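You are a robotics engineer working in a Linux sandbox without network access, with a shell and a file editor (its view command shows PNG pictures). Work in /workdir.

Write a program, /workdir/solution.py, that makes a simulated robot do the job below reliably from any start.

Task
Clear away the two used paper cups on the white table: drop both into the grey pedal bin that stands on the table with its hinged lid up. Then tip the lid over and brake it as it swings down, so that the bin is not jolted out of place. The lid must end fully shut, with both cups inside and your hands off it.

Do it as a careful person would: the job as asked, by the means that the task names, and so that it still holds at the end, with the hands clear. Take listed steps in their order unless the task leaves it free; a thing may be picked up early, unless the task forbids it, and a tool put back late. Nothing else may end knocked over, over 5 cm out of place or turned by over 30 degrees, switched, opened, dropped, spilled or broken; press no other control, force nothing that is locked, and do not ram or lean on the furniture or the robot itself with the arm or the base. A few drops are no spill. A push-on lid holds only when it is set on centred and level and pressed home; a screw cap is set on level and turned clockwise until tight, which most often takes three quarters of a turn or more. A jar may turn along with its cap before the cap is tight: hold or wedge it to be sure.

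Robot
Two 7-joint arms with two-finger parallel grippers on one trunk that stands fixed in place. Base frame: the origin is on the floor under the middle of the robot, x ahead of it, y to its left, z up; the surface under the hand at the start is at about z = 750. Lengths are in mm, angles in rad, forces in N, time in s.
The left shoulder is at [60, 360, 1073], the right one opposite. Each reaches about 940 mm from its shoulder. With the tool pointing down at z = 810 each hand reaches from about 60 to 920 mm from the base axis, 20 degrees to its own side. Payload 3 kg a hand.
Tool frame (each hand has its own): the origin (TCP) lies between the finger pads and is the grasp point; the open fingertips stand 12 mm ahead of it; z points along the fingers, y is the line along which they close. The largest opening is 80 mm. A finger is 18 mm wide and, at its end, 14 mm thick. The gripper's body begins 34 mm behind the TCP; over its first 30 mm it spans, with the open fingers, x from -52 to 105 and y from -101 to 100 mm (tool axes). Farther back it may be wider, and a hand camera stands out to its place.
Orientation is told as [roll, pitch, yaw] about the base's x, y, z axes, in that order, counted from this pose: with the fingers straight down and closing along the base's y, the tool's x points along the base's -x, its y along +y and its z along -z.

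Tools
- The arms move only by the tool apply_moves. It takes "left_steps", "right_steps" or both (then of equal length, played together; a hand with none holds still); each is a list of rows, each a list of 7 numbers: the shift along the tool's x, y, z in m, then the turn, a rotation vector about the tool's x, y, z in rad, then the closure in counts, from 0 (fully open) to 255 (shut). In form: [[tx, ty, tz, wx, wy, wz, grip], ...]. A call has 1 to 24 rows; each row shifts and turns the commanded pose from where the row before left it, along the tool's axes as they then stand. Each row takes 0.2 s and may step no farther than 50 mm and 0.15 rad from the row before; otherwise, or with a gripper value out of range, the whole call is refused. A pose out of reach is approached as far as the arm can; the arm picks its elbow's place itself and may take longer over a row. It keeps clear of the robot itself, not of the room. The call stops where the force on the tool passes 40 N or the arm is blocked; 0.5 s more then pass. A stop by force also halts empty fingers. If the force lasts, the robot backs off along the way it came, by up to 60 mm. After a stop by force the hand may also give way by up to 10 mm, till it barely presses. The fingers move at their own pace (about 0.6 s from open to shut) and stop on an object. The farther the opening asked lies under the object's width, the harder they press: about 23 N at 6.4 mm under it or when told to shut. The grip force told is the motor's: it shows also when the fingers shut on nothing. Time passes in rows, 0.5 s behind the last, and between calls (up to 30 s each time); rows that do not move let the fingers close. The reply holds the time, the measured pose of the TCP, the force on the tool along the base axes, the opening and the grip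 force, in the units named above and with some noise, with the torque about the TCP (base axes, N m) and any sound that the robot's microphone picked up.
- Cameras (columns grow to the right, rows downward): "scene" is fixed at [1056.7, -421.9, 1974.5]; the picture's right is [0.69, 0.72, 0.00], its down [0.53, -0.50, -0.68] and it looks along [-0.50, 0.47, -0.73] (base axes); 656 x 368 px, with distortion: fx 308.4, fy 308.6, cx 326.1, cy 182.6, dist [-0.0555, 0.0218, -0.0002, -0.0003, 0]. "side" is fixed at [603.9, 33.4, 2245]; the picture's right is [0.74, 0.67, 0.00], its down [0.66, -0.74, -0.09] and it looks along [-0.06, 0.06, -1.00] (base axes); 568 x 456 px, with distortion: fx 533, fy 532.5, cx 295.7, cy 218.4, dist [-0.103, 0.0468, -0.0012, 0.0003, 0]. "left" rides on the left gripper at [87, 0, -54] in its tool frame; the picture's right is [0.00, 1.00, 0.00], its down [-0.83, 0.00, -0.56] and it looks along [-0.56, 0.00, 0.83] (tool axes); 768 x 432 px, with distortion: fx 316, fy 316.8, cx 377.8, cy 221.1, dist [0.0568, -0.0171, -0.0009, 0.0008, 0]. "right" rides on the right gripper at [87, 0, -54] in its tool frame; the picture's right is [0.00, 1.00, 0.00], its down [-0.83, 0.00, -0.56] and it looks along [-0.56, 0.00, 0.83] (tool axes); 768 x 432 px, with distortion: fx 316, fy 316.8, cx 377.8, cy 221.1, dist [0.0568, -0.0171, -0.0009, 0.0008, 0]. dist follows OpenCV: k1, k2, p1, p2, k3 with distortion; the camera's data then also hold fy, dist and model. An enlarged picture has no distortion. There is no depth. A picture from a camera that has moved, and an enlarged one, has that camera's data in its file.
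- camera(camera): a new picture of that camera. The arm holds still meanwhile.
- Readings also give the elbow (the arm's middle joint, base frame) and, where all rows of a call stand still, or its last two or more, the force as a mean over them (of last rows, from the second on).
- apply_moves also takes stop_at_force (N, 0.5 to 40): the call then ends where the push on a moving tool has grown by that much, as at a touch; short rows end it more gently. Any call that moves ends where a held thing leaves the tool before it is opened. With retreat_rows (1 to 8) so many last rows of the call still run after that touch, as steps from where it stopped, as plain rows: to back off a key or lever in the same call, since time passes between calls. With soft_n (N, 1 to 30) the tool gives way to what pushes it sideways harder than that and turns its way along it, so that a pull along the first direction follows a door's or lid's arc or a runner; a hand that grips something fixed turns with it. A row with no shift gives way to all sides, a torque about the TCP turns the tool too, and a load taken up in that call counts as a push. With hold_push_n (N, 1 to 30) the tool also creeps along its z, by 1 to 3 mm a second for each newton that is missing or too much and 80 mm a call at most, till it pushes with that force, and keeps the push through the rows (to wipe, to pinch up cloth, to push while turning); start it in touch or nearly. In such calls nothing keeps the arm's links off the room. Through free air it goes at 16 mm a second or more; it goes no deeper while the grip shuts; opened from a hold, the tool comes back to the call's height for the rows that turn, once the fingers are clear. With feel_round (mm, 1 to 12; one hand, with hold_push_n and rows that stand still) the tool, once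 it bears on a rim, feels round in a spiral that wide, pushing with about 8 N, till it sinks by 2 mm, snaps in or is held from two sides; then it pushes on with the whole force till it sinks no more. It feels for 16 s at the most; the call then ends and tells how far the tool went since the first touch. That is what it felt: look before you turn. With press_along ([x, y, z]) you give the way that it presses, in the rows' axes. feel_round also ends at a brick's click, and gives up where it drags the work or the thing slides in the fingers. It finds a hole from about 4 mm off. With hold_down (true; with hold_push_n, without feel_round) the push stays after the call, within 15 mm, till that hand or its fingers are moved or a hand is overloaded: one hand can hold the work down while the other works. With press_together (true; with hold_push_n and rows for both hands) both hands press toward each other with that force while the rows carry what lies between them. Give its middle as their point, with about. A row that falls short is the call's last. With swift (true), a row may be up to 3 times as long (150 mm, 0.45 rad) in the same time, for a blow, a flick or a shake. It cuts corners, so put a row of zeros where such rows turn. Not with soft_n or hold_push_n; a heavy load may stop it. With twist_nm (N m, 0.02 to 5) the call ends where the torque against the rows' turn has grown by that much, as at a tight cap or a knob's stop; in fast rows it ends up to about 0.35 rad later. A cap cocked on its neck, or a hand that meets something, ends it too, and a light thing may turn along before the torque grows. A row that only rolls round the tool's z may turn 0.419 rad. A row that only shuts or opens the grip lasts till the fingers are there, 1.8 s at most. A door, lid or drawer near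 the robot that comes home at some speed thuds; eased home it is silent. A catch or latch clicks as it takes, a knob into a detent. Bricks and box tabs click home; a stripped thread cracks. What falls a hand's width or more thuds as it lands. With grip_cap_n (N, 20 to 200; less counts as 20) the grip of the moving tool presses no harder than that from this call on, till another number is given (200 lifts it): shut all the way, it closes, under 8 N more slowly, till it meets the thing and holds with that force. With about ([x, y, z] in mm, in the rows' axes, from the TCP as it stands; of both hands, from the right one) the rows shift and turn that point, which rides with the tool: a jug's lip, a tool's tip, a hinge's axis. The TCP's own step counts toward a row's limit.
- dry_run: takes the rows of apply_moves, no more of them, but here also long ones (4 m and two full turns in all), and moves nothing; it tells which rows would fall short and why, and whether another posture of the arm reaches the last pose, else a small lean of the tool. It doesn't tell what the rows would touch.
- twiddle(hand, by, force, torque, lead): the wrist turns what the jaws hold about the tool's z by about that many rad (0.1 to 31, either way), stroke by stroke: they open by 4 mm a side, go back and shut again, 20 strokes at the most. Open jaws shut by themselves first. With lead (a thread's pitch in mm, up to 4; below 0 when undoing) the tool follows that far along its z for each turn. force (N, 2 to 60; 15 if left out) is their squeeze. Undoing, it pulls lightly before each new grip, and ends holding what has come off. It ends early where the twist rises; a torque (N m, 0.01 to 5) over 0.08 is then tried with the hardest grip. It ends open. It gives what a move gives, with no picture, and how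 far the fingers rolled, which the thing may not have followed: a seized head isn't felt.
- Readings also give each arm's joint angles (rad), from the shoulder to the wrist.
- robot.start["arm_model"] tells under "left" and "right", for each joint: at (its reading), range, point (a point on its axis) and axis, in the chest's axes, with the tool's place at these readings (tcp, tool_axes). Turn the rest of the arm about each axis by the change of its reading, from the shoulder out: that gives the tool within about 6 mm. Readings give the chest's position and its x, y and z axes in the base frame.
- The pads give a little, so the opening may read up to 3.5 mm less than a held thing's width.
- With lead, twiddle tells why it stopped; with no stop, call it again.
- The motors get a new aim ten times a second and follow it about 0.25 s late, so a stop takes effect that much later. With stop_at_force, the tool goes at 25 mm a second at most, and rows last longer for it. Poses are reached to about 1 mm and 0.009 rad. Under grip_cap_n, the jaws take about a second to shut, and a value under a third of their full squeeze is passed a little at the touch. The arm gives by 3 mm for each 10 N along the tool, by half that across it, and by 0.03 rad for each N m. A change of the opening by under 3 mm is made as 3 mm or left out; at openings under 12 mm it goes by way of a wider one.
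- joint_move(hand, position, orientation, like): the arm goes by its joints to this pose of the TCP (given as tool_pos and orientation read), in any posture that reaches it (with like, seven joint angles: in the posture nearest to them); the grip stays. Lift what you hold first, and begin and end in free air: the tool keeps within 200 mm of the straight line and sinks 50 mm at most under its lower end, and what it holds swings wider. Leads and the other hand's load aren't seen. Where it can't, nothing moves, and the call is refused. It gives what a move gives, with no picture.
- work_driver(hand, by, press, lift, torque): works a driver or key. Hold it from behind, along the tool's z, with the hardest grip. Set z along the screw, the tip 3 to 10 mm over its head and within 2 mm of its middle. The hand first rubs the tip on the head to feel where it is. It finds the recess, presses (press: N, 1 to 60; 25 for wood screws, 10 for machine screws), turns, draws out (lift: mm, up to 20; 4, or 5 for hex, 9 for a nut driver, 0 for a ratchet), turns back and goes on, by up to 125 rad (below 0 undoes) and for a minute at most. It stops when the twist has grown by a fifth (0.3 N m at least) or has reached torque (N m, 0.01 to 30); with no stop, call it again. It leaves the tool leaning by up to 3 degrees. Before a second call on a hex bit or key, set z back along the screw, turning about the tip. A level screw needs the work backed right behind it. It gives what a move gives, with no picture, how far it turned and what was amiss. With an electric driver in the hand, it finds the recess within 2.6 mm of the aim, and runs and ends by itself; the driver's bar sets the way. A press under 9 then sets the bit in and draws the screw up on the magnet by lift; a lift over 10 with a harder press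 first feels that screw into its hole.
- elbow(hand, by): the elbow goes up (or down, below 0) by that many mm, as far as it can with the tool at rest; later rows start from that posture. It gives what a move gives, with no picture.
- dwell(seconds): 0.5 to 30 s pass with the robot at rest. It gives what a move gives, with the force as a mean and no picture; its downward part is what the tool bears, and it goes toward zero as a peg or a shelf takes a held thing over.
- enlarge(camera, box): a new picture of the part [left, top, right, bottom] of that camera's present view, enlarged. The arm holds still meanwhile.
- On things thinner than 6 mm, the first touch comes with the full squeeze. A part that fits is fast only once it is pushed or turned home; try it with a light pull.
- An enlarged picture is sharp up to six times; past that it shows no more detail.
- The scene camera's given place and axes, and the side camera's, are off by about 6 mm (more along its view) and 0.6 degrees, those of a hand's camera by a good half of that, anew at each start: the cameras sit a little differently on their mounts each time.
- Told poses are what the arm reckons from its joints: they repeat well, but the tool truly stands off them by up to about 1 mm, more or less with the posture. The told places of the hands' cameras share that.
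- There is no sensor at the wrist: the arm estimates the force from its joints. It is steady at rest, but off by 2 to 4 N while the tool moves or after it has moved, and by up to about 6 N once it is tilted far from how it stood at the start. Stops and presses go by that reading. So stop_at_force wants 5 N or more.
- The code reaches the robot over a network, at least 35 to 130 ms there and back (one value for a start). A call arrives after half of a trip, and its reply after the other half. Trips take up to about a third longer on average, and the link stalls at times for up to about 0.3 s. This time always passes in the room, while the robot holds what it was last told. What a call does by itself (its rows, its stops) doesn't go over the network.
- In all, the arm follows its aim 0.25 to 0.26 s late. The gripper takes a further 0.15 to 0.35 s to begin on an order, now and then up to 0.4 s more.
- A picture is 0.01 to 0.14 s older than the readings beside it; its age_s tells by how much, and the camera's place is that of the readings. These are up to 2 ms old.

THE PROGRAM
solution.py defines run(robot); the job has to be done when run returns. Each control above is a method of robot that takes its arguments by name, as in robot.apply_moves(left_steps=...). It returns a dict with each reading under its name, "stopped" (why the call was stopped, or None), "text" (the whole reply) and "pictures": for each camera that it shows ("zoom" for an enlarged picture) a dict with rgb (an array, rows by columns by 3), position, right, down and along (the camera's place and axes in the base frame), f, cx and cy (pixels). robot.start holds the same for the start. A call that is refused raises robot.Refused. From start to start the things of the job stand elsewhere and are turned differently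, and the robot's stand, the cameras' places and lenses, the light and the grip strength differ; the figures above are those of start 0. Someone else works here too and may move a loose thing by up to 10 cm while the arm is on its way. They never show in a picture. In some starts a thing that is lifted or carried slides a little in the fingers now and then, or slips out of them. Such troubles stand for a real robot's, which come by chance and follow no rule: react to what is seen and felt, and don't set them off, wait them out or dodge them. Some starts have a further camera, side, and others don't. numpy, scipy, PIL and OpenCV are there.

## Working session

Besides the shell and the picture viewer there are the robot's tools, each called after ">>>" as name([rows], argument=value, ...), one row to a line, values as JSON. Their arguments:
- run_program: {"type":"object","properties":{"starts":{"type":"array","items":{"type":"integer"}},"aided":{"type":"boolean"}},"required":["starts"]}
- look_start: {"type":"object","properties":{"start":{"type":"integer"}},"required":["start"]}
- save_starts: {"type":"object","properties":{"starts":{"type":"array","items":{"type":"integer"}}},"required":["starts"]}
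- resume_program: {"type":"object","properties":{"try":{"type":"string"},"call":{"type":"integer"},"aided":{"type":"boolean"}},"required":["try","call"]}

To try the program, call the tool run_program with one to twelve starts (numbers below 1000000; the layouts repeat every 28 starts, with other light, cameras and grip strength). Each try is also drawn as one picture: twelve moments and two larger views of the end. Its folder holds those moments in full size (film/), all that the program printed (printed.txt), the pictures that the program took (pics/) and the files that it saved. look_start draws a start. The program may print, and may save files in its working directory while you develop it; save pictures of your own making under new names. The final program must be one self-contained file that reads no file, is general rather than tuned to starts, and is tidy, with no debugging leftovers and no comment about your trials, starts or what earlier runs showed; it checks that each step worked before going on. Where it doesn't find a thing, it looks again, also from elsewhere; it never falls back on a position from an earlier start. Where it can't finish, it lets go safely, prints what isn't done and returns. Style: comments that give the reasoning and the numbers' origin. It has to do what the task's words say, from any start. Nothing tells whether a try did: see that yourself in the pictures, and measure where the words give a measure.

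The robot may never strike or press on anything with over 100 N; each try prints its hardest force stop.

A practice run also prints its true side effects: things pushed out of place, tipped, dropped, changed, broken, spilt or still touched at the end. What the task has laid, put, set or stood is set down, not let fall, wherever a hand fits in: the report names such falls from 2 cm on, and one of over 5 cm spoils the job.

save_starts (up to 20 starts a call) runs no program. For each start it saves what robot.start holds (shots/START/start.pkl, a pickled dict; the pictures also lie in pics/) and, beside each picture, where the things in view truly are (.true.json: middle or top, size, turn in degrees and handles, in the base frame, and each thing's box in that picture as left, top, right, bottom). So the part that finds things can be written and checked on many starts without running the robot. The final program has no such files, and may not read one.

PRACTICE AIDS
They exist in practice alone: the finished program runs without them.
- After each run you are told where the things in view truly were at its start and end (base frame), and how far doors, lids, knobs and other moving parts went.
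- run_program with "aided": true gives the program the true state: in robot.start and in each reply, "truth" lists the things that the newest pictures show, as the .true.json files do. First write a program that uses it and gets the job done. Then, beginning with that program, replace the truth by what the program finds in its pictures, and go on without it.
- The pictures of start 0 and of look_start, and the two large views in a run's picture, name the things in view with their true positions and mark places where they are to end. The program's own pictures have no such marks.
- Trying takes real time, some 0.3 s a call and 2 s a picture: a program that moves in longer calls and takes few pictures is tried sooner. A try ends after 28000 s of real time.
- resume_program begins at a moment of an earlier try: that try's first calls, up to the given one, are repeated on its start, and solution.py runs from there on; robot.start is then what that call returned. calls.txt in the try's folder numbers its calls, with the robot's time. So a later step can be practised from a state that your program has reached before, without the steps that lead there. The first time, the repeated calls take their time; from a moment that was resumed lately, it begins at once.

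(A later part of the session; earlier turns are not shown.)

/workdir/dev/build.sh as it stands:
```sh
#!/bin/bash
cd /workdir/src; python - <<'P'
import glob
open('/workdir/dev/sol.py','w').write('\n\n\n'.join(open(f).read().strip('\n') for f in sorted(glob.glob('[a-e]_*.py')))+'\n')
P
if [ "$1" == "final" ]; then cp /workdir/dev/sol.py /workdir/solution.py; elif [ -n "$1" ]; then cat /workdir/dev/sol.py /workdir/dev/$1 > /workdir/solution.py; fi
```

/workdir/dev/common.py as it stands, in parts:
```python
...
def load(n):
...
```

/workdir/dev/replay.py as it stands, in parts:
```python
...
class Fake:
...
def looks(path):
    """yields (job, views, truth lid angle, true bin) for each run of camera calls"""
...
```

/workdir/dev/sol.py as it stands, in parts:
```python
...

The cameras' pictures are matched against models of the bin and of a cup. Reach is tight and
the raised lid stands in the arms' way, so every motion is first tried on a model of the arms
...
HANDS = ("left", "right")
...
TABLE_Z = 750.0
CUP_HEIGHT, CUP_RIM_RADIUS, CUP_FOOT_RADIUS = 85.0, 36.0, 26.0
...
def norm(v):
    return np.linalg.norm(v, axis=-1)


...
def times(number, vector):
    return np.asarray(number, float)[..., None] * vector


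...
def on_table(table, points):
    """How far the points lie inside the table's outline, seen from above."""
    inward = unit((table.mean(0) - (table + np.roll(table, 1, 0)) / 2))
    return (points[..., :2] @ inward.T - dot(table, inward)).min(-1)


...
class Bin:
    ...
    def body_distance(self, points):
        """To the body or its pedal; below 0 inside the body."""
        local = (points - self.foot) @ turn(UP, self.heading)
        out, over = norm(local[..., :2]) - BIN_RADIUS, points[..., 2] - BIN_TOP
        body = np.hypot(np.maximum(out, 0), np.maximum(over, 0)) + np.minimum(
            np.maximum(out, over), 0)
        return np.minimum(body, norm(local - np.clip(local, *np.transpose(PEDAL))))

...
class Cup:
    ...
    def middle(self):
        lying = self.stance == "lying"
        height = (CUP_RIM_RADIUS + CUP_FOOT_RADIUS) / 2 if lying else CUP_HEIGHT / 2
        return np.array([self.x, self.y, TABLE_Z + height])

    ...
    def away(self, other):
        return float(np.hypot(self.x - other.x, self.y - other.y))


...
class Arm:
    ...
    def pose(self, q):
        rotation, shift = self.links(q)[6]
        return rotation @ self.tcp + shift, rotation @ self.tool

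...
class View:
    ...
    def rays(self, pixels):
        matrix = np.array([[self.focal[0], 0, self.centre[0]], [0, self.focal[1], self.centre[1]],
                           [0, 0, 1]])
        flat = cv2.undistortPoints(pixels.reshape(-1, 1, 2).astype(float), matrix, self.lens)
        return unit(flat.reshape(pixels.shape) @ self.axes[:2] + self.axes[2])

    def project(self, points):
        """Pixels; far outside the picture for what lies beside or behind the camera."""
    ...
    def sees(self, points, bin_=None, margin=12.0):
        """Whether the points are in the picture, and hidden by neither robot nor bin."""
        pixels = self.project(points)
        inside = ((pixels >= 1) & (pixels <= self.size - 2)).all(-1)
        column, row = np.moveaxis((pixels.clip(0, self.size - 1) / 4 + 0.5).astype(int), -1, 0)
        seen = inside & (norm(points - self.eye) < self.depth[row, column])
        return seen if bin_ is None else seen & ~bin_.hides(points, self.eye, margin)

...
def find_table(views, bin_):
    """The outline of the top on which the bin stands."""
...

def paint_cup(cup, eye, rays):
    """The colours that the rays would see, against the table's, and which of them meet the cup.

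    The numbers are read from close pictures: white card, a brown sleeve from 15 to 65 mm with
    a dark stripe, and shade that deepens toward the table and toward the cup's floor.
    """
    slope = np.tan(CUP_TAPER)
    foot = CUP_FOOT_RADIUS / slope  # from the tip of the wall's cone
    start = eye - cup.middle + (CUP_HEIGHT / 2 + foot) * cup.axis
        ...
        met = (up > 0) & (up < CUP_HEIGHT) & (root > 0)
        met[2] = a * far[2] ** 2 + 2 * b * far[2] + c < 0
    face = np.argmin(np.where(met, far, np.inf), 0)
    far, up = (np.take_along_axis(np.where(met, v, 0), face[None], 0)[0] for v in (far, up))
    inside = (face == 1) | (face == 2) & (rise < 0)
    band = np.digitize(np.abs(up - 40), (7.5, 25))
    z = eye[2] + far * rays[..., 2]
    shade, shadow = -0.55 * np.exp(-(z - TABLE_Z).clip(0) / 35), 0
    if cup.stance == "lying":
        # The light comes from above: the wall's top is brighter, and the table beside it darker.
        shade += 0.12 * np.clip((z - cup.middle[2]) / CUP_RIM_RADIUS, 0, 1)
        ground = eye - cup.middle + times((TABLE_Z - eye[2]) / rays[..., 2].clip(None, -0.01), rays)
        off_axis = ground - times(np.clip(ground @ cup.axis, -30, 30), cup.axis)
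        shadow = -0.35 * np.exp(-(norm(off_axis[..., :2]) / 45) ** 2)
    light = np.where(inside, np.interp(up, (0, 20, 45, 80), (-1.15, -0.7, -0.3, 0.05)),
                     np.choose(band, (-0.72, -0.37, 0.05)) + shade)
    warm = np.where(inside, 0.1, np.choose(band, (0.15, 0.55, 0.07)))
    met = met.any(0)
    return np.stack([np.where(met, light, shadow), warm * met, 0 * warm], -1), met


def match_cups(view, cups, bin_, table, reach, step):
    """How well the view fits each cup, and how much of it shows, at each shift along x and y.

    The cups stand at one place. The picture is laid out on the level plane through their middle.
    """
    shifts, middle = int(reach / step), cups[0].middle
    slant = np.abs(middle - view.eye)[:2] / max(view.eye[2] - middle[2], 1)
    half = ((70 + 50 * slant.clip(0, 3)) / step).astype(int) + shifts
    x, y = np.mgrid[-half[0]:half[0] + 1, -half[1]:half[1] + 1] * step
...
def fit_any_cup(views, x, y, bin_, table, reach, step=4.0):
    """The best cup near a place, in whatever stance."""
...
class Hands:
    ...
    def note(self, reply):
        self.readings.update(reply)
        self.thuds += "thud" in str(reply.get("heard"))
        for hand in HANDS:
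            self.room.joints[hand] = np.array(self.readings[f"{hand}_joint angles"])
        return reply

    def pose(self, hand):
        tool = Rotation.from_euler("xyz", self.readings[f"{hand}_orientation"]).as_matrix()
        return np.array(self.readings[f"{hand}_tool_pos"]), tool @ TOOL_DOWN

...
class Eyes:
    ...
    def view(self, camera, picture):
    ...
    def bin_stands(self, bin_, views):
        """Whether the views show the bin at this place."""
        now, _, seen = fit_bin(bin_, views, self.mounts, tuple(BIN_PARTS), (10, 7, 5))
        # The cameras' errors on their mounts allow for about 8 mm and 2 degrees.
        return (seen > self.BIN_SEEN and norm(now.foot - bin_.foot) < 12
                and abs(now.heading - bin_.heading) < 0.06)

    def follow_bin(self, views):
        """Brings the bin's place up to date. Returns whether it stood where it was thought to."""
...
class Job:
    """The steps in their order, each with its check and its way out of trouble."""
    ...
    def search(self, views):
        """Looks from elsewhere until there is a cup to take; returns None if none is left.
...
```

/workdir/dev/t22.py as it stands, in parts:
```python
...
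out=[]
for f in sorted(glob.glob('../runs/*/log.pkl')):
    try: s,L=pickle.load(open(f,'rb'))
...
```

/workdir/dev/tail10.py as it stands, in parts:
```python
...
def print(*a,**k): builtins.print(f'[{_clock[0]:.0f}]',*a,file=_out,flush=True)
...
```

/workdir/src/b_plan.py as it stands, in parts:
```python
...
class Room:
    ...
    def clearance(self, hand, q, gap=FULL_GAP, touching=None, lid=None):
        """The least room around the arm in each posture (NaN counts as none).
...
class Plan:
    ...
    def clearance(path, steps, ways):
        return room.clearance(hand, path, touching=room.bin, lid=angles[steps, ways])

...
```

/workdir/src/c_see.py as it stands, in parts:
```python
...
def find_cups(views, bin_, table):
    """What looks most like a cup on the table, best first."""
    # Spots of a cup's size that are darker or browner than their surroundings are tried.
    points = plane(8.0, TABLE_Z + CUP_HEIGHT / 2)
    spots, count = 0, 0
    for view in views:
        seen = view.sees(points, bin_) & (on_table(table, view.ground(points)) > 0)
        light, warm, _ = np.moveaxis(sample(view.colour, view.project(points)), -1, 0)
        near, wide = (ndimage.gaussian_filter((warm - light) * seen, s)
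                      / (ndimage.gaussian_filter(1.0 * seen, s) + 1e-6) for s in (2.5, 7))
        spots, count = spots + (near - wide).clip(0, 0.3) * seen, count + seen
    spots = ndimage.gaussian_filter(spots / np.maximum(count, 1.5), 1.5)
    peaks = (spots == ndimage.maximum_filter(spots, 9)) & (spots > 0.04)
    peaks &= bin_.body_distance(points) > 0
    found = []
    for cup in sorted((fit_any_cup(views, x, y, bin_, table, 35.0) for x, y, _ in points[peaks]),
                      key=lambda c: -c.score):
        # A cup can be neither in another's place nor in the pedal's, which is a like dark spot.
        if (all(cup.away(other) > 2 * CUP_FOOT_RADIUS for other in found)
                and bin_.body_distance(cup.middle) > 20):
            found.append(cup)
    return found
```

View /workdir/runs/037_start2025/film.png

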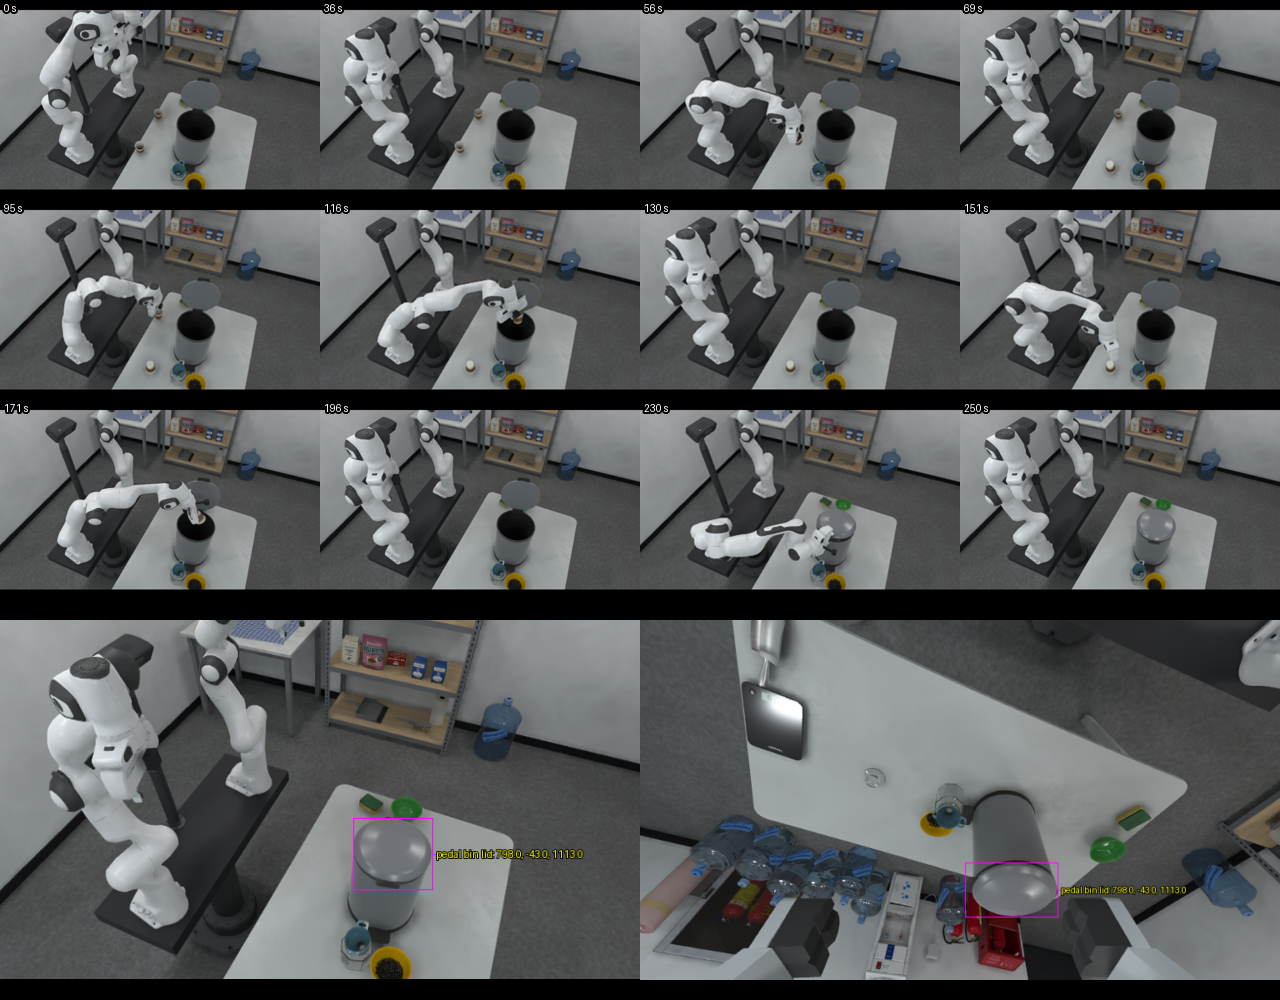

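```bash
cd /workdir && cat runs/037_start2025/out.txt | sed 's/\[\[.*//' | head -50; ls runs/037_start2025/pics | grep png | head -60 | tr '\n' ' '; cd dev; python - <<'E'
import pickle
s,L=pickle.load(open('../runs/037_start2025/log.pkl','rb'))
for i,(n,k,r) in enumerate(L):
    if n=='camera' and r.get('truth'): print(i,k,r.get('clock'),[(t['centre'],t.get('size')) for t in r['truth'] if 'cup' in t['name']])
E
```

```text
[0] bin False err front -0.2 side 3.7 head 0.1
[8]   fresh q0.80 d0.6 h0.1
[8] bin True err front -0.0 side 0.3 head 0.1
[8] survey 2 ['upr(452,167) s0.90 e2', 'upr(445,-182) s0.88 e2'] 19s
[8] choose upr(445,-182) s0.88 e2 right  cost 1.9 lean 7 7s
[42]   at right [ 445. -136.  922.] cost 1.9 lean 7 0s
[42]   fit 1 upr(447,-182) s0.92 e2
[46]   fit 1 upr(447,-182) s0.78 e2
[59] forced slip at [ 678. -275. 1278.]
[61]     apply_moves thud None 
[63] Setback: the cup slipped out of the fingers.
[69]   fresh q0.80 d2.8 h0.2
[69] bin True err front 0.2 side -0.0 head 0.1
[69]   fit 2 upt(576,-286) s0.65 e127
[69] survey 2 ['upr(452,163) s0.89 e2', 'upt(576,-286) s0.65 e127'] 9s
[69] choose upr(452,163) s0.89 e2 right  cost 2.2 lean 7 9s
[95]   at right [452. 117. 922.] cost 2.2 lean 7 0s
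[95]   fit 1 upr(452,166) s0.93 e1
[99]   fit 1 upr(452,166) s0.83 e1
[116]   at right [ 776.  -68. 1204.] cost 1.5 lean 15 1s
[116]   fresh q0.79 d1.3 h0.1
[116] bin True err front 0.2 side -0.8 head 0.1
[122]     apply_moves thud None 
[133]   fresh q0.79 d4.3 h0.2
[133] bin True err front 0.1 side -1.0 head 0.1
[133]   fit 2 upt(576,-286) s0.67 e127
[133] survey 1 ['upt(576,-286) s0.67 e127'] 10s
[133] choose upt(576,-286) s0.67 e127 right  cost 2.6 lean 0 3s
[153]   at right [ 576. -286.  928.] cost 2.6 lean 0 0s
[153]   fit 1 upt(574,-286) s0.77 e129
[157]   fit 1 upt(574,-286) s0.79 e129
[170]   at right [ 786.  -47. 1210.] cost 2.1 lean 30 0s
[170]   fresh q0.79 d1.6 h0.2
[170] bin True err front 0.3 side 0.1 head 0.1
[177]     apply_moves thud None 
[188]   fresh q0.79 d3.2 h0.1
[188] bin True err front 0.3 side 0.1 head 0.1
[188] survey 0 [] 8s
[188] lid 94 true 94.0
[188]   fresh q0.79 d3.3 h0.1
[188] bin True err front 0.3 side 0.3 head 0.2
[207]   at right [ 691.   88. 1401.] cost 2.2 lean 55 0s
[207]   fresh q0.80 d3.4 h-0.1
[207] bin True err front 0.3 side 0.7 head 0.2
[217] lid 60 true 59.8
[249] lid 0 true -0.0
[249]   fresh q0.71 d1.2 h0.6
[249] end 522s real, 79 cpu
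000_left.png 000_right.png 000_scene.png 000_side.png 006_scene.png 007_right.png 008_left.png 009_side.png 016_right.png 018_right.png 034_scene.png 035_right.png 036_left.png 037_side.png 038_zoom.png 040_zoom.png 048_right.png 050_right.png 062_scene.png 063_right.png 064_left.png 065_side.png 075_scene.png 076_right.png 077_left.png 078_side.png 079_zoom.png 081_zoom.png 087_right.png 089_right.png 098_scene.png 099_right.png 100_left.png 101_side.png 110_scene.png 111_right.png 112_left.png 113_side.png 114_scene.png 115_right.png 116_left.png 117_side.png 121_scene.png 122_right.png 123_left.png 124_side.png 128_scene.png 129_right.png 130_left.png 131_side.png 147_scene.png 148_right.png 149_left.png 150_side.png 4 {'camera': 'scene'} None [([446.0, -180.0, 793.0], [74.0, 72.0, 85.0]), ([452.0, 165.0, 793.0], [74.0, 72.0, 85.0])]
5 {'camera': 'right'} None [([446.0, -180.0, 793.0], [74.0, 72.0, 85.0]), ([452.0, 165.0, 793.0], [74.0, 72.0, 85.0])]
6 {'camera': 'left'} None [([446.0, -180.0, 793.0], [74.0, 72.0, 85.0]), ([452.0, 165.0, 793.0], [74.0, 72.0, 85.0])]
7 {'camera': 'side'} None [([446.0, -180.0, 793.0], [74.0, 72.0, 85.0]), ([452.0, 165.0, 793.0], [74.0, 72.0, 85.0])]
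12 {'camera': 'right'} None [([446.0, -180.0, 793.0], [74.0, 72.0, 85.0]), ([452.0, 165.0, 793.0], [74.0, 72.0, 85.0])]
14 {'camera': 'right'} None [([446.0, -180.0, 793.0], [74.0, 72.0, 85.0]), ([452.0, 165.0, 793.0], [74.0, 72.0, 85.0])]
78 {'camera': 'scene'} None [([796.0, -42.0, 1187.0], [74.0, 72.0, 85.0]), ([863.0, -55.0, 805.0], [74.0, 72.0, 85.0])]
79 {'camera': 'right'} None [([796.0, -42.0, 1187.0], [74.0, 72.0, 85.0]), ([863.0, -55.0, 805.0], [74.0, 72.0, 85.0])]
80 {'camera': 'left'} None [([796.0, -43.0, 1187.0], [74.0, 72.0, 85.0]), ([863.0, -55.0, 805.0], [74.0, 72.0, 85.0])]
81 {'camera': 'side'} None [([796.0, -43.0, 1187.0], [74.0, 72.0, 85.0]), ([863.0, -55.0, 805.0], [74.0, 72.0, 85.0])]
89 {'camera': 'scene'} None [([738.0, -27.0, 805.0], [74.0, 72.0, 85.0]), ([855.0, -70.0, 804.0], [74.0, 72.0, 85.0])]
90 {'camera': 'right'} None [([738.0, -27.0, 805.0], [74.0, 72.0, 85.0]), ([855.0, -70.0, 804.0], [74.0, 72.0, 85.0])]
91 {'camera': 'left'} None [([738.0, -27.0, 805.0], [74.0, 72.0, 85.0]), ([855.0, -70.0, 804.0], [74.0, 72.0, 85.0])]
92 {'camera': 'side'} None [([738.0, -27.0, 805.0], [74.0, 72.0, 85.0]), ([855.0, -70.0, 804.0], [74.0, 72.0, 85.0])]
93 {'camera': 'scene'} None [([738.0, -27.0, 805.0], [74.0, 72.0, 85.0]), ([855.0, -70.0, 804.0], [74.0, 72.0, 85.0])]
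94 {'camera': 'right'} None [([738.0, -27.0, 805.0], [74.0, 72.0, 85.0]), ([855.0, -70.0, 804.0], [74.0, 72.0, 85.0])]
95 {'camera': 'left'} None [([738.0, -27.0, 805.0], [74.0, 72.0, 85.0]), ([855.0, -70.0, 804.0], [74.0, 72.0, 85.0])]
96 {'camera': 'side'} None [([738.0, -27.0, 805.0], [74.0, 72.0, 85.0]), ([855.0, -70.0, 804.0], [74.0, 72.0, 85.0])]
100 {'camera': 'scene'} None [([738.0, -27.0, 805.0], [74.0, 72.0, 85.0]), ([855.0, -70.0, 804.0], [74.0, 72.0, 85.0])]
101 {'camera': 'right'} None [([738.0, -27.0, 805.0], [74.0, 72.0, 85.0]), ([855.0, -70.0, 804.0], [74.0, 72.0, 85.0])]
102 {'camera': 'left'} None [([738.0, -27.0, 805.0], [74.0, 72.0, 85.0]), ([855.0, -70.0, 804.0], [74.0, 72.0, 85.0])]
103 {'camera': 'side'} None [([738.0, -27.0, 805.0], [74.0, 72.0, 85.0]), ([855.0, -70.0, 804.0], [74.0, 72.0, 85.0])]
107 {'camera': 'scene'} None [([738.0, -27.0, 805.0], [74.0, 72.0, 85.0]), ([855.0, -70.0, 804.0], [74.0, 72.0, 85.0])]
108 {'camera': 'right'} None [([738.0, -27.0, 805.0], [74.0, 72.0, 85.0]), ([855.0, -70.0, 804.0], [74.0, 72.0, 85.0])]
109 {'camera': 'left'} None [([738.0, -27.0, 805.0], [74.0, 72.0, 85.0]), ([855.0, -70.0, 804.0], [74.0, 72.0, 85.0])]
110 {'camera': 'side'} None [([738.0, -27.0, 805.0], [74.0, 72.0, 85.0]), ([855.0, -70.0, 804.0], [74.0, 72.0, 85.0])]
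124 {'camera': 'scene'} None [([738.0, -27.0, 805.0], [74.0, 72.0, 85.0]), ([855.0, -70.0, 804.0], [74.0, 72.0, 85.0])]
125 {'camera': 'right'} None [([738.0, -27.0, 805.0], [74.0, 72.0, 85.0]), ([855.0, -70.0, 804.0], [74.0, 72.0, 85.0])]
126 {'camera': 'left'} None [([738.0, -27.0, 805.0], [74.0, 72.0, 85.0]), ([855.0, -70.0, 804.0], [74.0, 72.0, 85.0])]
127 {'camera': 'side'} None [([738.0, -27.0, 805.0], [74.0, 72.0, 85.0])]
```

```bash
cd /workdir && python - <<'E'
from PIL import Image
d='runs/037_start2025/pics/'
ims=[Image.open(d+n).convert('RGB') for n in ('038_zoom.png','040_zoom.png','087_right.png','089_right.png')]
ims=[i.resize((int(i.width*300/i.height),300)) for i in ims]
o=Image.new('RGB',(sum(i.width for i in ims),300)); x=0
for i in ims: o.paste(i,(x,0)); x+=i.width
o.save('dev/v.png')
E
grep -l "upt(" runs/*/out.txt | tr '\n' ' '; grep -h "upt(" runs/03*/out.txt | head -30
```

```text
runs/013_start0/out.txt runs/014_start14/out.txt runs/014_start29/out.txt runs/016_start24/out.txt runs/017_start14/out.txt runs/035_start2027/out.txt runs/037_start2025/out.txt [89]   fit 1 upt(711,-232) s0.51 e42
[69]   fit 2 upt(576,-286) s0.65 e127
[69] survey 2 ['upr(452,163) s0.89 e2', 'upt(576,-286) s0.65 e127'] 9s
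[133]   fit 2 upt(576,-286) s0.67 e127
[133] survey 1 ['upt(576,-286) s0.67 e127'] 10s
[133] choose upt(576,-286) s0.67 e127 right  cost 2.6 lean 0 3s
[153]   fit 1 upt(574,-286) s0.77 e129
[157]   fit 1 upt(574,-286) s0.79 e129
```

View /workdir/dev/v.png

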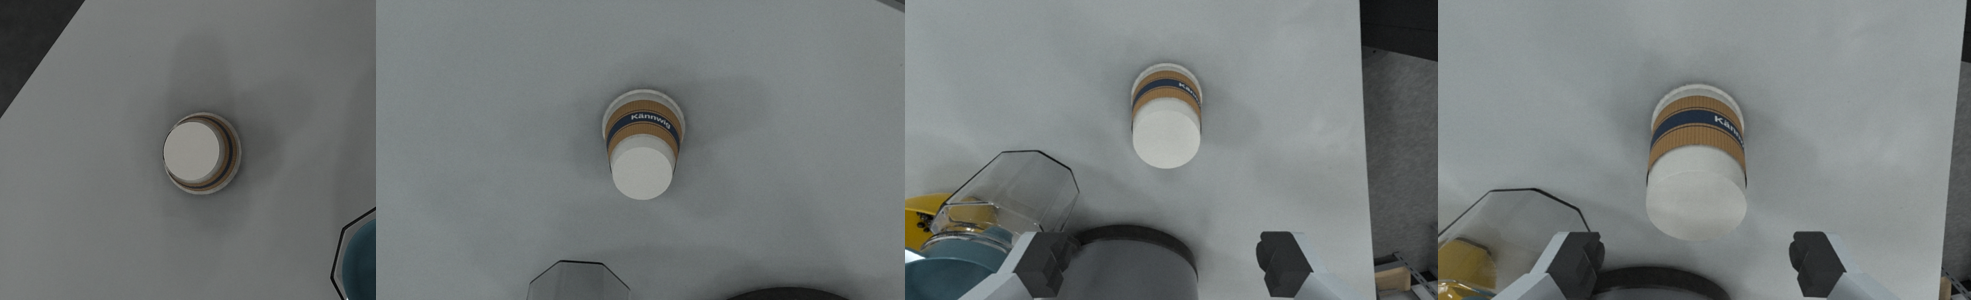

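```bash
cd /workdir && python - <<'E'
p='src/c_see.py'; s=open(p).read()
old=s[s.index('    if cup.stance == "lying":\n        # The light comes'):s.index('    light = np.where(inside, np.interp')]
new='''    if cup.stance != "upright":
        # The light comes from above: card that faces up is brighter, the table beside it darker.
        shade += (0.12 * np.clip((z - cup.middle[2]) / CUP_RIM_RADIUS, 0, 1)
                  if cup.stance == "lying" else UPT)
        ground = eye - cup.middle + times((TABLE_Z - eye[2]) / rays[..., 2].clip(None, -0.01), rays)
        off_axis = ground - times(np.clip(ground @ cup.axis, -30, 30), cup.axis)
        shadow = -0.35 * np.exp(-(norm(off_axis[..., :2]) / 45) ** 2)
'''
open('dev/c_try.txt','w').write(s.replace(old,new))
E
cd dev && cat > t27.py <<'E'
from replay import *
import sol
src=open('c_try.txt').read(); src=src[src.index('def paint_cup'):src.index('def match_cups')]
s,L=pickle.load(open('../runs/037_start2025/log.pkl','rb')); job=Job(Fake(s)); job.eyes.follow_bin(job.first_views); job.eyes.table=find_table(job.first_views,job.room.bin)
V=[]
for name,k,r in L:
    if name=='camera': V.append((k['camera'],job.eyes.view(k['camera'],r['pictures'][k['camera']])))
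    elif name=='enlarge': V.append(('z',job.eyes.view(k['camera'],r['pictures']['zoom'])))
    else: job.hands.note(r)
print([n for n,_ in V][:34])
sets={'wide':[v for _,v in V[6:10]],'zoom':[v for _,v in V[10:12]],'close':[V[24][1]],'closer':[V[25][1]]}
def go(t): print(t,{k:(c.stance[:3],round(c.score,2)) for k,W in sets.items() for c in [fit_any_cup(W,576,-286,job.room.bin,job.eyes.table,25.)]})
go('old')
for u in (0,0.1,0.2,0.3):
    sol.UPT=u; exec(src,sol.__dict__); go(u)
E
python t27.py
```

```text
['scene', 'right', 'left', 'side', 'right', 'right', 'scene', 'right', 'left', 'side', 'z', 'z', 'right', 'right', 'scene', 'right', 'left', 'side', 'scene', 'right', 'left', 'side', 'z', 'z', 'right', 'right', 'scene', 'right', 'left', 'side', 'scene', 'right', 'left', 'side']
old {'wide': ('upt', 0.75), 'zoom': ('upt', 0.63), 'close': ('upt', 0.76), 'closer': ('upt', 0.79)}
0 {'wide': ('upt', 0.79), 'zoom': ('upt', 0.68), 'close': ('upt', 0.81), 'closer': ('upt', 0.8)}
0.1 {'wide': ('upt', 0.8), 'zoom': ('upt', 0.7), 'close': ('upt', 0.84), 'closer': ('upt', 0.82)}
0.2 {'wide': ('upt', 0.79), 'zoom': ('upt', 0.71), 'close': ('upt', 0.85), 'closer': ('upt', 0.81)}
0.3 {'wide': ('upt', 0.77), 'zoom': ('upt', 0.7), 'close': ('upt', 0.84), 'closer': ('upt', 0.78)}
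```

```bash
cd /workdir && python - <<'E'
p='src/c_see.py'; s=open(p).read()
s=s.replace('''    if cup.stance == "lying":
        # The light comes from above: the wall's top is brighter, and the table beside it darker.
''','''    if cup.stance != "upright":
        # The light comes from above: card that faces up is brighter, the table beside it darker.
''')
open(p,'w').write(s); open('dev/c_try.txt','w').write(s)
E
dev/build.sh final; cd dev; sed -i 's/for u in (0,0.1,0.2,0.3)/for u in ()/' t27.py; python t27.py | tail -1
cat > t28.py <<'E'
from replay import *
from multiprocessing import Pool
def one(n):
    s=pickle.load(open(f'../shots/{n}/start.pkl','rb')); job=Job(Fake(s)); V=job.first_views
    job.eyes.follow_bin(V); T=find_table(V,job.room.bin)
    return n,[(c.stance[:3],round(c.score,2)) for c in find_cups(V,job.room.bin,T)[:4]]
with Pool(4) as p:
    for r in p.map(one,range(40)): print(*r)
E
OMP_NUM_THREADS=1 python t28.py
```

```text
old {'wide': ('upt', 0.83), 'zoom': ('upt', 0.74), 'close': ('upt', 0.86), 'closer': ('upt', 0.83)}
0 [('upr', 0.92), ('upr', 0.89), ('lyi', 0.49), ('upt', 0.45)]
1 [('upr', 0.9), ('upr', 0.89), ('upt', 0.49), ('lyi', 0.39)]
2 [('upr', 0.9), ('upr', 0.89), ('upt', 0.48), ('upr', 0.4)]
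3 [('upr', 0.88), ('upr', 0.87), ('upr', 0.34), ('upr', 0.27)]
4 [('upr', 0.88), ('upr', 0.85), ('upr', 0.43), ('lyi', 0.35)]
5 [('upr', 0.94), ('upr', 0.9), ('upr', 0.4), ('lyi', 0.31)]
6 [('upr', 0.9), ('upr', 0.89), ('upr', 0.36), ('upr', 0.31)]
7 [('upr', 0.89), ('upr', 0.84), ('upr', 0.38), ('upr', 0.36)]
8 [('upr', 0.89), ('upr', 0.88), ('upr', 0.4), ('upt', 0.37)]
9 [('upr', 0.91), ('upr', 0.89), ('upt', 0.48), ('upt', 0.37)]
10 [('upr', 0.88), ('upr', 0.86), ('upr', 0.8), ('upr', 0.75)]
11 [('upr', 0.89), ('upr', 0.89), ('lyi', 0.47), ('upr', 0.39)]
12 [('upr', 0.91), ('upr', 0.84), ('lyi', 0.42), ('upt', 0.42)]
13 [('upr', 0.92), ('upr', 0.9), ('upr', 0.69), ('upr', 0.65)]
14 [('upr', 0.91), ('upr', 0.9), ('upr', 0.56), ('lyi', 0.41)]
15 [('upr', 0.9), ('upr', 0.89), ('upr', 0.37), ('lyi', 0.29)]
16 [('upr', 0.88), ('upr', 0.88), ('upr', 0.4), ('upr', 0.36)]
17 [('upr', 0.91), ('upr', 0.89), ('lyi', 0.43), ('upr', 0.4)]
18 [('upr', 0.9), ('upr', 0.86), ('lyi', 0.47), ('upt', 0.47)]
19 [('upr', 0.9), ('upr', 0.9), ('upr', 0.47), ('lyi', 0.42)]
20 [('upr', 0.9), ('upr', 0.9), ('lyi', 0.49), ('lyi', 0.43)]
21 [('upr', 0.89), ('upr', 0.89), ('upt', 0.51), ('upr', 0.41)]
22 [('upr', 0.88), ('upr', 0.87), ('lyi', 0.48), ('upt', 0.35)]
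23 [('upr', 0.91), ('upr', 0.89), ('lyi', 0.53), ('upr', 0.42)]
24 [('upr', 0.91), ('upr', 0.88), ('upt', 0.55), ('upr', 0.39)]
25 [('upr', 0.93), ('upr', 0.88), ('upt', 0.56), ('lyi', 0.49)]
26 [('upr', 0.9), ('upr', 0.86), ('lyi', 0.48), ('lyi', 0.45)]
27 [('upr', 0.88), ('upr', 0.83), ('upt', 0.4), ('upt', 0.39)]
28 [('upr', 0.91), ('upr', 0.9), ('lyi', 0.53), ('upt', 0.51)]
29 [('upr', 0.87), ('upr', 0.85), ('lyi', 0.44), ('lyi', 0.42)]
30 [('upr', 0.91), ('upr', 0.9), ('upt', 0.42), ('upr', 0.38)]
31 [('upr', 0.9), ('upr', 0.88), ('lyi', 0.39), ('upr', 0.37)]
32 [('upr', 0.88), ('upr', 0.87), ('upr', 0.4), ('upr', 0.35)]
33 [('upr', 0.92), ('upr', 0.87), ('upr', 0.47), ('upr', 0.39)]
34 [('upr', 0.91), ('upr', 0.91), ('upr', 0.36), ('upr', 0.32)]
35 [('upr', 0.92), ('upr', 0.91), ('upr', 0.46), ('upr', 0.4)]
36 [('upr', 0.91), ('upr', 0.89), ('upt', 0.48), ('upr', 0.41)]
37 [('upr', 0.93), ('upr', 0.89), ('lyi', 0.54), ('upt', 0.49)]
38 [('upr', 0.88), ('upr', 0.69), ('upr', 0.68), ('upr', 0.67)]
39 [('upr', 0.88), ('upr', 0.87), ('lyi', 0.46), ('upr', 0.41)]
```

```bash
cd /workdir/dev; cat > t29.py <<'E'
from replay import *
from PIL import Image, ImageDraw
import json
tiles=[]
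for n in (10,13,38):
    s=pickle.load(open(f'../shots/{n}/start.pkl','rb')); job=Job(Fake(s)); V=job.first_views
    job.eyes.follow_bin(V); T=find_table(V,job.room.bin)
    C=find_cups(V,job.room.bin,T)[:5]
    print(n,list(s['pictures']),[(round(c.x),round(c.y),round(c.score,2),[v.camera for v in V if v.sees(c.middle,job.room.bin)]) for c in C],T.round().tolist())
    v=V[0]; im=Image.fromarray(np.asarray(s['pictures'][v.camera]['rgb'],np.uint8)); d=ImageDraw.Draw(im)
    for c in C:
        x,y=v.project(c.middle); d.ellipse([x-12,y-12,x+12,y+12],outline='red'); d.text((x+12,y),f'{c.score:.2f}',fill='yellow')
    tiles.append(im)
o=Image.new('RGB',(sum(t.width for t in tiles),tiles[0].height)); x=0
for t in tiles: o.paste(t,(x,0)); x+=t.width
o.save('v.png')
E
python t29.py
```

```text
10 ['scene', 'right', 'left', 'side'] [(864, -575, 0.88, ['right', 'side']), (835, -151, 0.86, ['scene', 'right', 'left']), (195, -13, 0.8, ['side']), (199, 182, 0.75, ['side']), (172, -418, 0.68, ['scene'])] [[183.0, -920.0], [1009.0, -951.0], [1066.0, 526.0], [240.0, 558.0]]
13 ['scene', 'right', 'left', 'side'] [(596, -18, 0.92, ['scene', 'right', 'left', 'side']), (444, -229, 0.9, ['scene', 'right', 'left', 'side']), (283, 1, 0.69, ['scene', 'right', 'left', 'side']), (275, -211, 0.65, ['scene', 'right', 'left', 'side']), (291, 225, 0.59, ['scene', 'right', 'left', 'side'])] [[264.0, -1069.0], [1087.0, -1098.0], [1139.0, 370.0], [317.0, 400.0]]
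38 ['scene', 'right', 'left', 'side'] [(865, -586, 0.88, ['scene', 'right', 'side']), (833, -154, 0.69, ['scene', 'right', 'left', 'side']), (192, -233, 0.68, ['scene', 'right', 'side']), (191, -103, 0.67, ['scene', 'right', 'side']), (184, -459, 0.57, ['scene', 'right', 'side'])] [[184.0, -915.0], [1009.0, -944.0], [1060.0, 522.0], [234.0, 551.0]]
```

View /workdir/dev/v.png

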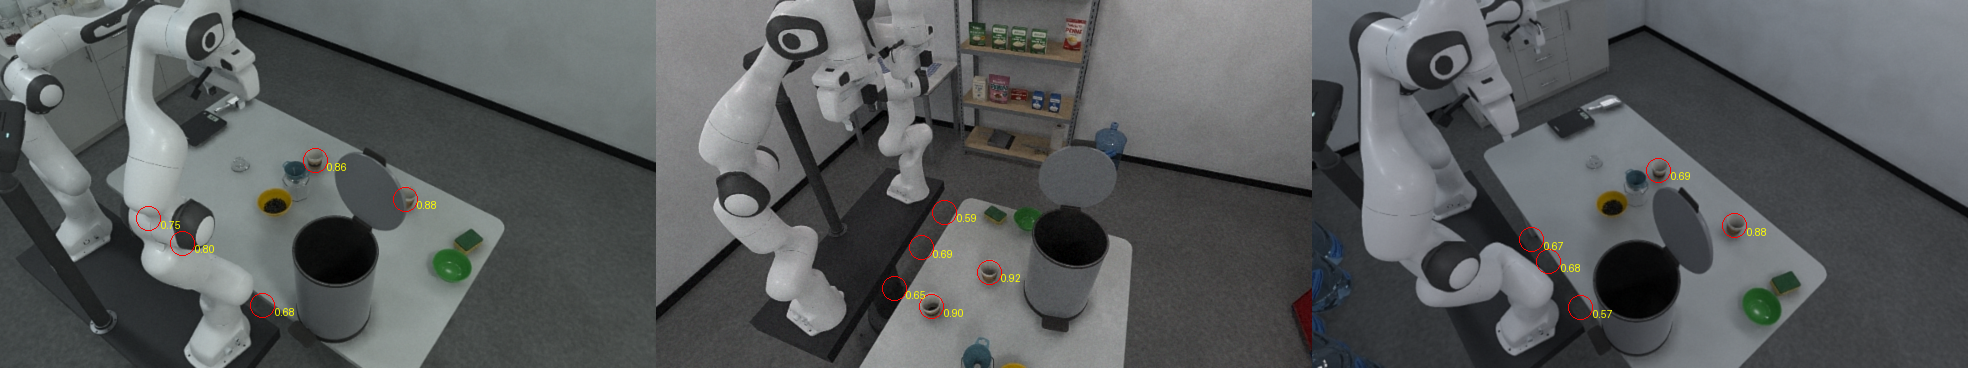

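```bash
cd /workdir && python - <<'E'
p='src/c_see.py'; s=open(p).read()
old=s[s.index("        # A cup can be neither in another's place"):s.index("            found.append(cup)")]
new='''        # A cup can be neither in another's place, nor in the pedal's, nor beside the table's
        # edge; the last two are like dark spots.
        if (all(cup.away(other) > 2 * CUP_FOOT_RADIUS for other in found)
                and bin_.body_distance(cup.middle) > 20 and on_table(table, cup.middle) > 0):
'''
open(p,'w').write(s.replace(old,new))
E
dev/build.sh final; cd dev; nproc; ls ../runs/*/log.pkl | wc -l; cat > t30.py <<'E'
from replay import *
from multiprocessing import Pool
import re
def one(path):
    out=[]; last=None
    try:
        for k,(job,V,T) in enumerate(looks(path)):
            if len(V)>1 and all(norm(job.room.joints[h]-Job.PARKED)<0.2 for h in HANDS):
                if job.eyes.table is None:
                    job.eyes.follow_bin(job.first_views); job.eyes.follow_bin(V)
                    job.eyes.table=tb=find_table(V+job.first_views,job.room.bin)
                    out.append(sorted(round(float(norm(tb[i]-tb[i+1]))) for i in (0,1)))
                    out.append([(c.stance[:3],round(c.score,2),round(float(on_table(tb,c.middle)))) for c in find_cups(V+job.first_views,job.room.bin,tb)[:3]])
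                elif job.eyes.bin_stands(job.room.bin,V): last=V
        if last: out.append([(c.stance[:3],round(c.score,2),round(float(on_table(tb,c.middle)))) for c in find_cups(last,job.room.bin,tb)[:1]])
    except Exception as e: out.append(repr(e))
    return path.split('/')[2],out
paths={}
for p in sorted(glob.glob('../runs/*/log.pkl')): paths[int(re.search(r'start(\d+)',p)[1])%28]=p
with Pool(4) as p:
    for r in p.map(one,[paths[k] for k in sorted(paths)]): print(*r)
E
OMP_NUM_THREADS=1 python t30.py
```

```text
2
124
037_start2016 [[811, 1463], [('upr', 0.91, 174), ('upr', 0.91, 89), ('upt', 0.49, 54)], [('upr', 0.5, 81)]]
037_start2017 [[805, 1470], [('upr', 0.87, 58), ('upr', 0.85, 139), ('upt', 0.41, 58)], [('upt', 0.4, 71)]]
035_start2018 [[810, 1471], [('upr', 0.91, 45), ('upr', 0.88, 91), ('upt', 0.47, 71)], [('upt', 0.47, 70)]]
014_start3 [[811, 1468], [('upr', 0.89, 155), ('upr', 0.89, 356), ('upr', 0.36, 61)], [('upr', 0.88, 160)]]
035_start2020 [[808, 1468], [('upr', 0.88, 42), ('upr', 0.85, 50), ('upr', 0.41, 97)], [('lyi', 0.49, 57)]]
035_start2021 [[809, 1478], [('upr', 0.91, 34), ('upr', 0.89, 214), ('upt', 0.5, 110)], [('upt', 0.5, 110)]]
035_start2022 [[808, 1475], [('upr', 0.91, 221), ('upr', 0.88, 98), ('lyi', 0.36, 55)], [('lyi', 0.38, 182)]]
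037_start2023 [[810, 1473], [('upr', 0.9, 51), ('upr', 0.88, 40), ('upt', 0.42, 80)], [('upt', 0.41, 77)]]
035_start2024 [[809, 1479], [('upr', 0.89, 180), ('upr', 0.87, 60), ('lyi', 0.4, 57)], [('lyi', 0.42, 74)]]
037_start2025 [[815, 1466], [('upr', 0.9, 31), ('upr', 0.88, 38), ('upt', 0.43, 45)], [('upr', 0.44, 65)]]
035_start2026 [[826, 1482], [('upr', 0.87, 155), ('upr', 0.87, 205), ('lyi', 0.43, 88)], [('lyi', 0.48, 92)]]
035_start2027 [[806, 1472], [('upr', 0.9, 70), ('upr', 0.89, 338), ('upr', 0.37, 95)], [('upr', 0.36, 96)]]
035_start2028 [[809, 1466], [('upr', 0.89, 142), ('upr', 0.86, 226), ('upr', 0.49, 80)], [('upr', 0.5, 82)]]
037_start2029 [[807, 1474], [('upr', 0.91, 275), ('upr', 0.9, 131), ('upt', 0.48, 78)], [('upt', 0.39, 20)]]
037_start2030 [[811, 1479], [('upr', 0.9, 301), ('upr', 0.89, 124), ('upr', 0.46, 63)], [('upr', 0.46, 59)]]
037_start2031 [[806, 1320], [('upr', 0.88, 62), ('upr', 0.88, 125), ('lyi', 0.37, 35)], [('lyi', 0.42, 38)]]
037_start2032 [[809, 1471], [('upr', 0.9, 266), ('upr', 0.88, 113), ('upr', 0.37, 95)], [('lyi', 0.4, 98)]]
037_start2033 [[812, 1456], [('upr', 0.9, 84), ('upr', 0.9, 170), ('lyi', 0.41, 172)], [('lyi', 0.47, 172)]]
037_start2034 [[810, 1470], [('upr', 0.89, 205), ('upr', 0.84, 71), ('lyi', 0.59, 95)], [('lyi', 0.59, 94)]]
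037_start2035 [[808, 1467], [('upr', 0.89, 140), ('upr', 0.88, 177), ('upr', 0.51, 90)], [('upr', 0.5, 92)]]
037_start2036 [[809, 1469], [('upr', 0.91, 149), ('upr', 0.89, 26), ('upr', 0.4, 86)], [('upr', 0.47, 59)]]
024_start133 [[811, 1482], [('upr', 0.9, 33), ('upr', 0.88, 53), ('lyi', 0.45, 9)], [('upr', 0.35, 104)]]
016_start22 [[810, 1468], [('upr', 0.87, 56), ('upr', 0.86, 404), ('lyi', 0.48, 115)], [('lyi', 0.36, 242)]]
016_start23 [[807, 1473], [('upr', 0.89, 71), ('upr', 0.89, 279), ('lyi', 0.54, 61)], [('lyi', 0.54, 72)]]
024_start24 [[811, 1471], [('upr', 0.9, 106), ('upr', 0.88, 139), ('upt', 0.55, 91)], [('upr', 0.39, 167)]]
016_start25 [[807, 1471], [('upr', 0.91, 292), ('upr', 0.88, 232), ('upt', 0.56, 83)], [('upr', 0.39, 167)]]
016_start26 [[810, 1474], [('upr', 0.89, 220), ('upr', 0.86, 49), ('upt', 0.45, 19)], [('lyi', 0.44, 67)]]
017_start27 [[810, 1468], [('upr', 0.88, 165), ('upr', 0.84, 221), ('upt', 0.42, 15)], [('upt', 0.44, 15)]]
```

```bash
cd /workdir/dev; cat > t31.py <<'E'
from replay import *
from multiprocessing import Pool
import re
def one(path):
    for k,(job,V,T) in enumerate(looks(path)):
        job.eyes.follow_bin(job.first_views); job.eyes.follow_bin(V); o=[]
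        for drop in (None,'side'):
            W=[v for v in V+job.first_views if v.camera!=drop]
            tb=find_table(W,job.room.bin)
            sides=[norm(tb[i]-tb[i+1]) for i in (0,1)]
            # distance from the nearer shoulder to each short end
            i=int(np.argmin(sides)); ends=[np.linspace(tb[i],tb[i+1],30),np.linspace(tb[i+2],tb[(i+3)%4],30)]
            d=[round(float(min(norm(e-a.shoulder[:2]).min() for a in job.room.arms.values()))) for e in ends]
            o.append((sorted(round(float(x)) for x in sides),sorted(d)))
        return path.split('/')[2],len(V),o
paths={}
for p in sorted(glob.glob('../runs/*/log.pkl')): paths[int(re.search(r'start(\d+)',p)[1])%28]=p
with Pool(2) as p:
    for r in p.map(one,[paths[k] for k in sorted(paths)]): print(*r)
E
OMP_NUM_THREADS=1 python t31.py
```

```text
037_start2016 4 [([811, 1463], [362, 550]), ([810, 1464], [363, 548])]
037_start2017 4 [([805, 1470], [173, 720]), ([810, 1481], [172, 728])]
035_start2018 4 [([810, 1471], [289, 660]), ([811, 1471], [289, 660])]
014_start3 4 [([811, 1468], [384, 1456]), ([811, 1470], [382, 1455])]
035_start2020 4 [([808, 1468], [225, 728]), ([809, 1469], [225, 727])]
035_start2021 4 [([809, 1478], [293, 534]), ([806, 1479], [295, 534])]
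035_start2022 4 [([808, 1475], [181, 719]), ([807, 1474], [183, 718])]
037_start2023 4 [([810, 1473], [222, 778]), ([811, 1469], [222, 771])]
035_start2024 4 [([809, 1479], [180, 723]), ([811, 1478], [178, 722])]
037_start2025 4 [([815, 1466], [399, 682]), ([812, 1471], [399, 682])]
035_start2026 4 [([826, 1482], [270, 575]), ([826, 1464], [274, 554])]
035_start2027 4 [([806, 1472], [175, 721]), ([807, 1472], [171, 721])]
035_start2028 4 [([809, 1466], [328, 471]), ([811, 1465], [328, 471])]
037_start2029 4 [([807, 1474], [282, 742]), ([809, 1473], [272, 746])]
037_start2030 4 [([811, 1479], [225, 623]), ([812, 1481], [226, 623])]
037_start2031 4 [([806, 1320], [274, 1203]), ([805, 1312], [273, 1196])]
037_start2032 4 [([809, 1471], [290, 590]), ([809, 1465], [293, 578])]
037_start2033 4 [([812, 1456], [252, 1707]), ([816, 1456], [256, 1712])]
037_start2034 4 [([810, 1470], [231, 920]), ([807, 1471], [231, 915])]
037_start2035 4 [([808, 1467], [181, 714]), ([810, 1466], [179, 714])]
037_start2036 4 [([809, 1469], [222, 776]), ([811, 1465], [223, 767])]
024_start133 4 [([811, 1482], [394, 650]), ([812, 1481], [393, 649])]
016_start22 4 [([810, 1468], [174, 762]), ([808, 1470], [174, 763])]
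016_start23 4 [([807, 1473], [178, 723]), ([809, 1473], [175, 724])]
024_start24 4 [([811, 1471], [304, 515]), ([814, 1470], [293, 524])]
016_start25 4 [([807, 1471], [293, 525]), ([807, 1471], [295, 522])]
016_start26 4 [([810, 1474], [172, 726]), ([809, 1475], [172, 727])]
017_start27 4 [([810, 1468], [178, 715]), ([810, 1465], [181, 711])]
```

```bash
cd /workdir; grep -H "fresh q" runs/0[2-9]*/out.txt | sed 's/runs\///; s/\/out.txt:/ /' | awk '{print $4,$1,$2,$5,$6}' | sort | head -12; grep -h "fresh q" runs/0[2-9]*/out.txt | wc -l; n=0; for d in runs/03[0-4]_start*; do [ -e $d/pics/000_side.png ] || { n=$((n+1)); echo -n "${d##*_} "; }; done; echo "no side: $n"
cd dev; python - <<'E'
from replay import *
s=pickle.load(open('../shots/0/start.pkl','rb')); job=Job(Fake(s)); room=job.room
for h in HANDS: room.joints[h]=Job.PARKED.copy()
for t in (0,0.6,-0.6):
    q=Job.PARKED+t*np.eye(7)[0]
    for h in HANDS: room.joints[h]=q
    print(t,[(room.arms[h].pose(q)[0].round(),room.clearance(h,q).round()) for h in HANDS])
E
```

```text
q0.70 024_start105 [242] d2.9 h0.7
q0.70 024_start16 [251] d4.4 h-0.3
q0.71 024_start11 [282] d3.4 h-0.7
q0.71 037_start2025 [249] d1.2 h0.6
q0.72 022_start49 [68] d4.1 h0.5
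q0.72 023_start49 [61] d3.7 h0.2
q0.72 037_start2023 [245] d2.0 h-0.1
q0.72 037_start2032 [252] d4.5 h-0.3
q0.72 037_start2033 [270] d3.1 h0.7
q0.73 023_start77 [65] d4.0 h-1.5
q0.73 024_start105 [233] d1.4 h1.0
q0.73 024_start105 [271] d2.7 h0.1
349
start1037 start1037 start1037 start1037 no side: 4
0 [(array([ 268.,  402., 1539.]), np.float64(63.0)), (array([ 267., -402., 1539.]), np.float64(64.0))]
0.6 [(array([ 255.,  278., 1539.]), np.float64(63.0)), (array([ 255., -277., 1539.]), np.float64(64.0))]
-0.6 [(array([ 208.,  512., 1539.]), np.float64(63.0)), (array([ 207., -512., 1539.]), np.float64(64.0))]
```

```bash
cd /workdir; for d in runs/*_start*; do [ -d $d/pics ] && { ls $d/pics | grep -q side || echo -n "${d##*/} "; }; done; echo; for n in $(seq 0 39); do ls shots/$n/pics | grep -q side || echo -n "shot$n "; done; echo; grep -l "side" dev/tail*.py; grep -n "'side'\|\"side\"" dev/tail*.py
```

```text
008_start16 

dev/tail10.py
dev/tail5.py
dev/tail6.py
dev/tail7.py
dev/tail8.py
dev/tail9.py
```

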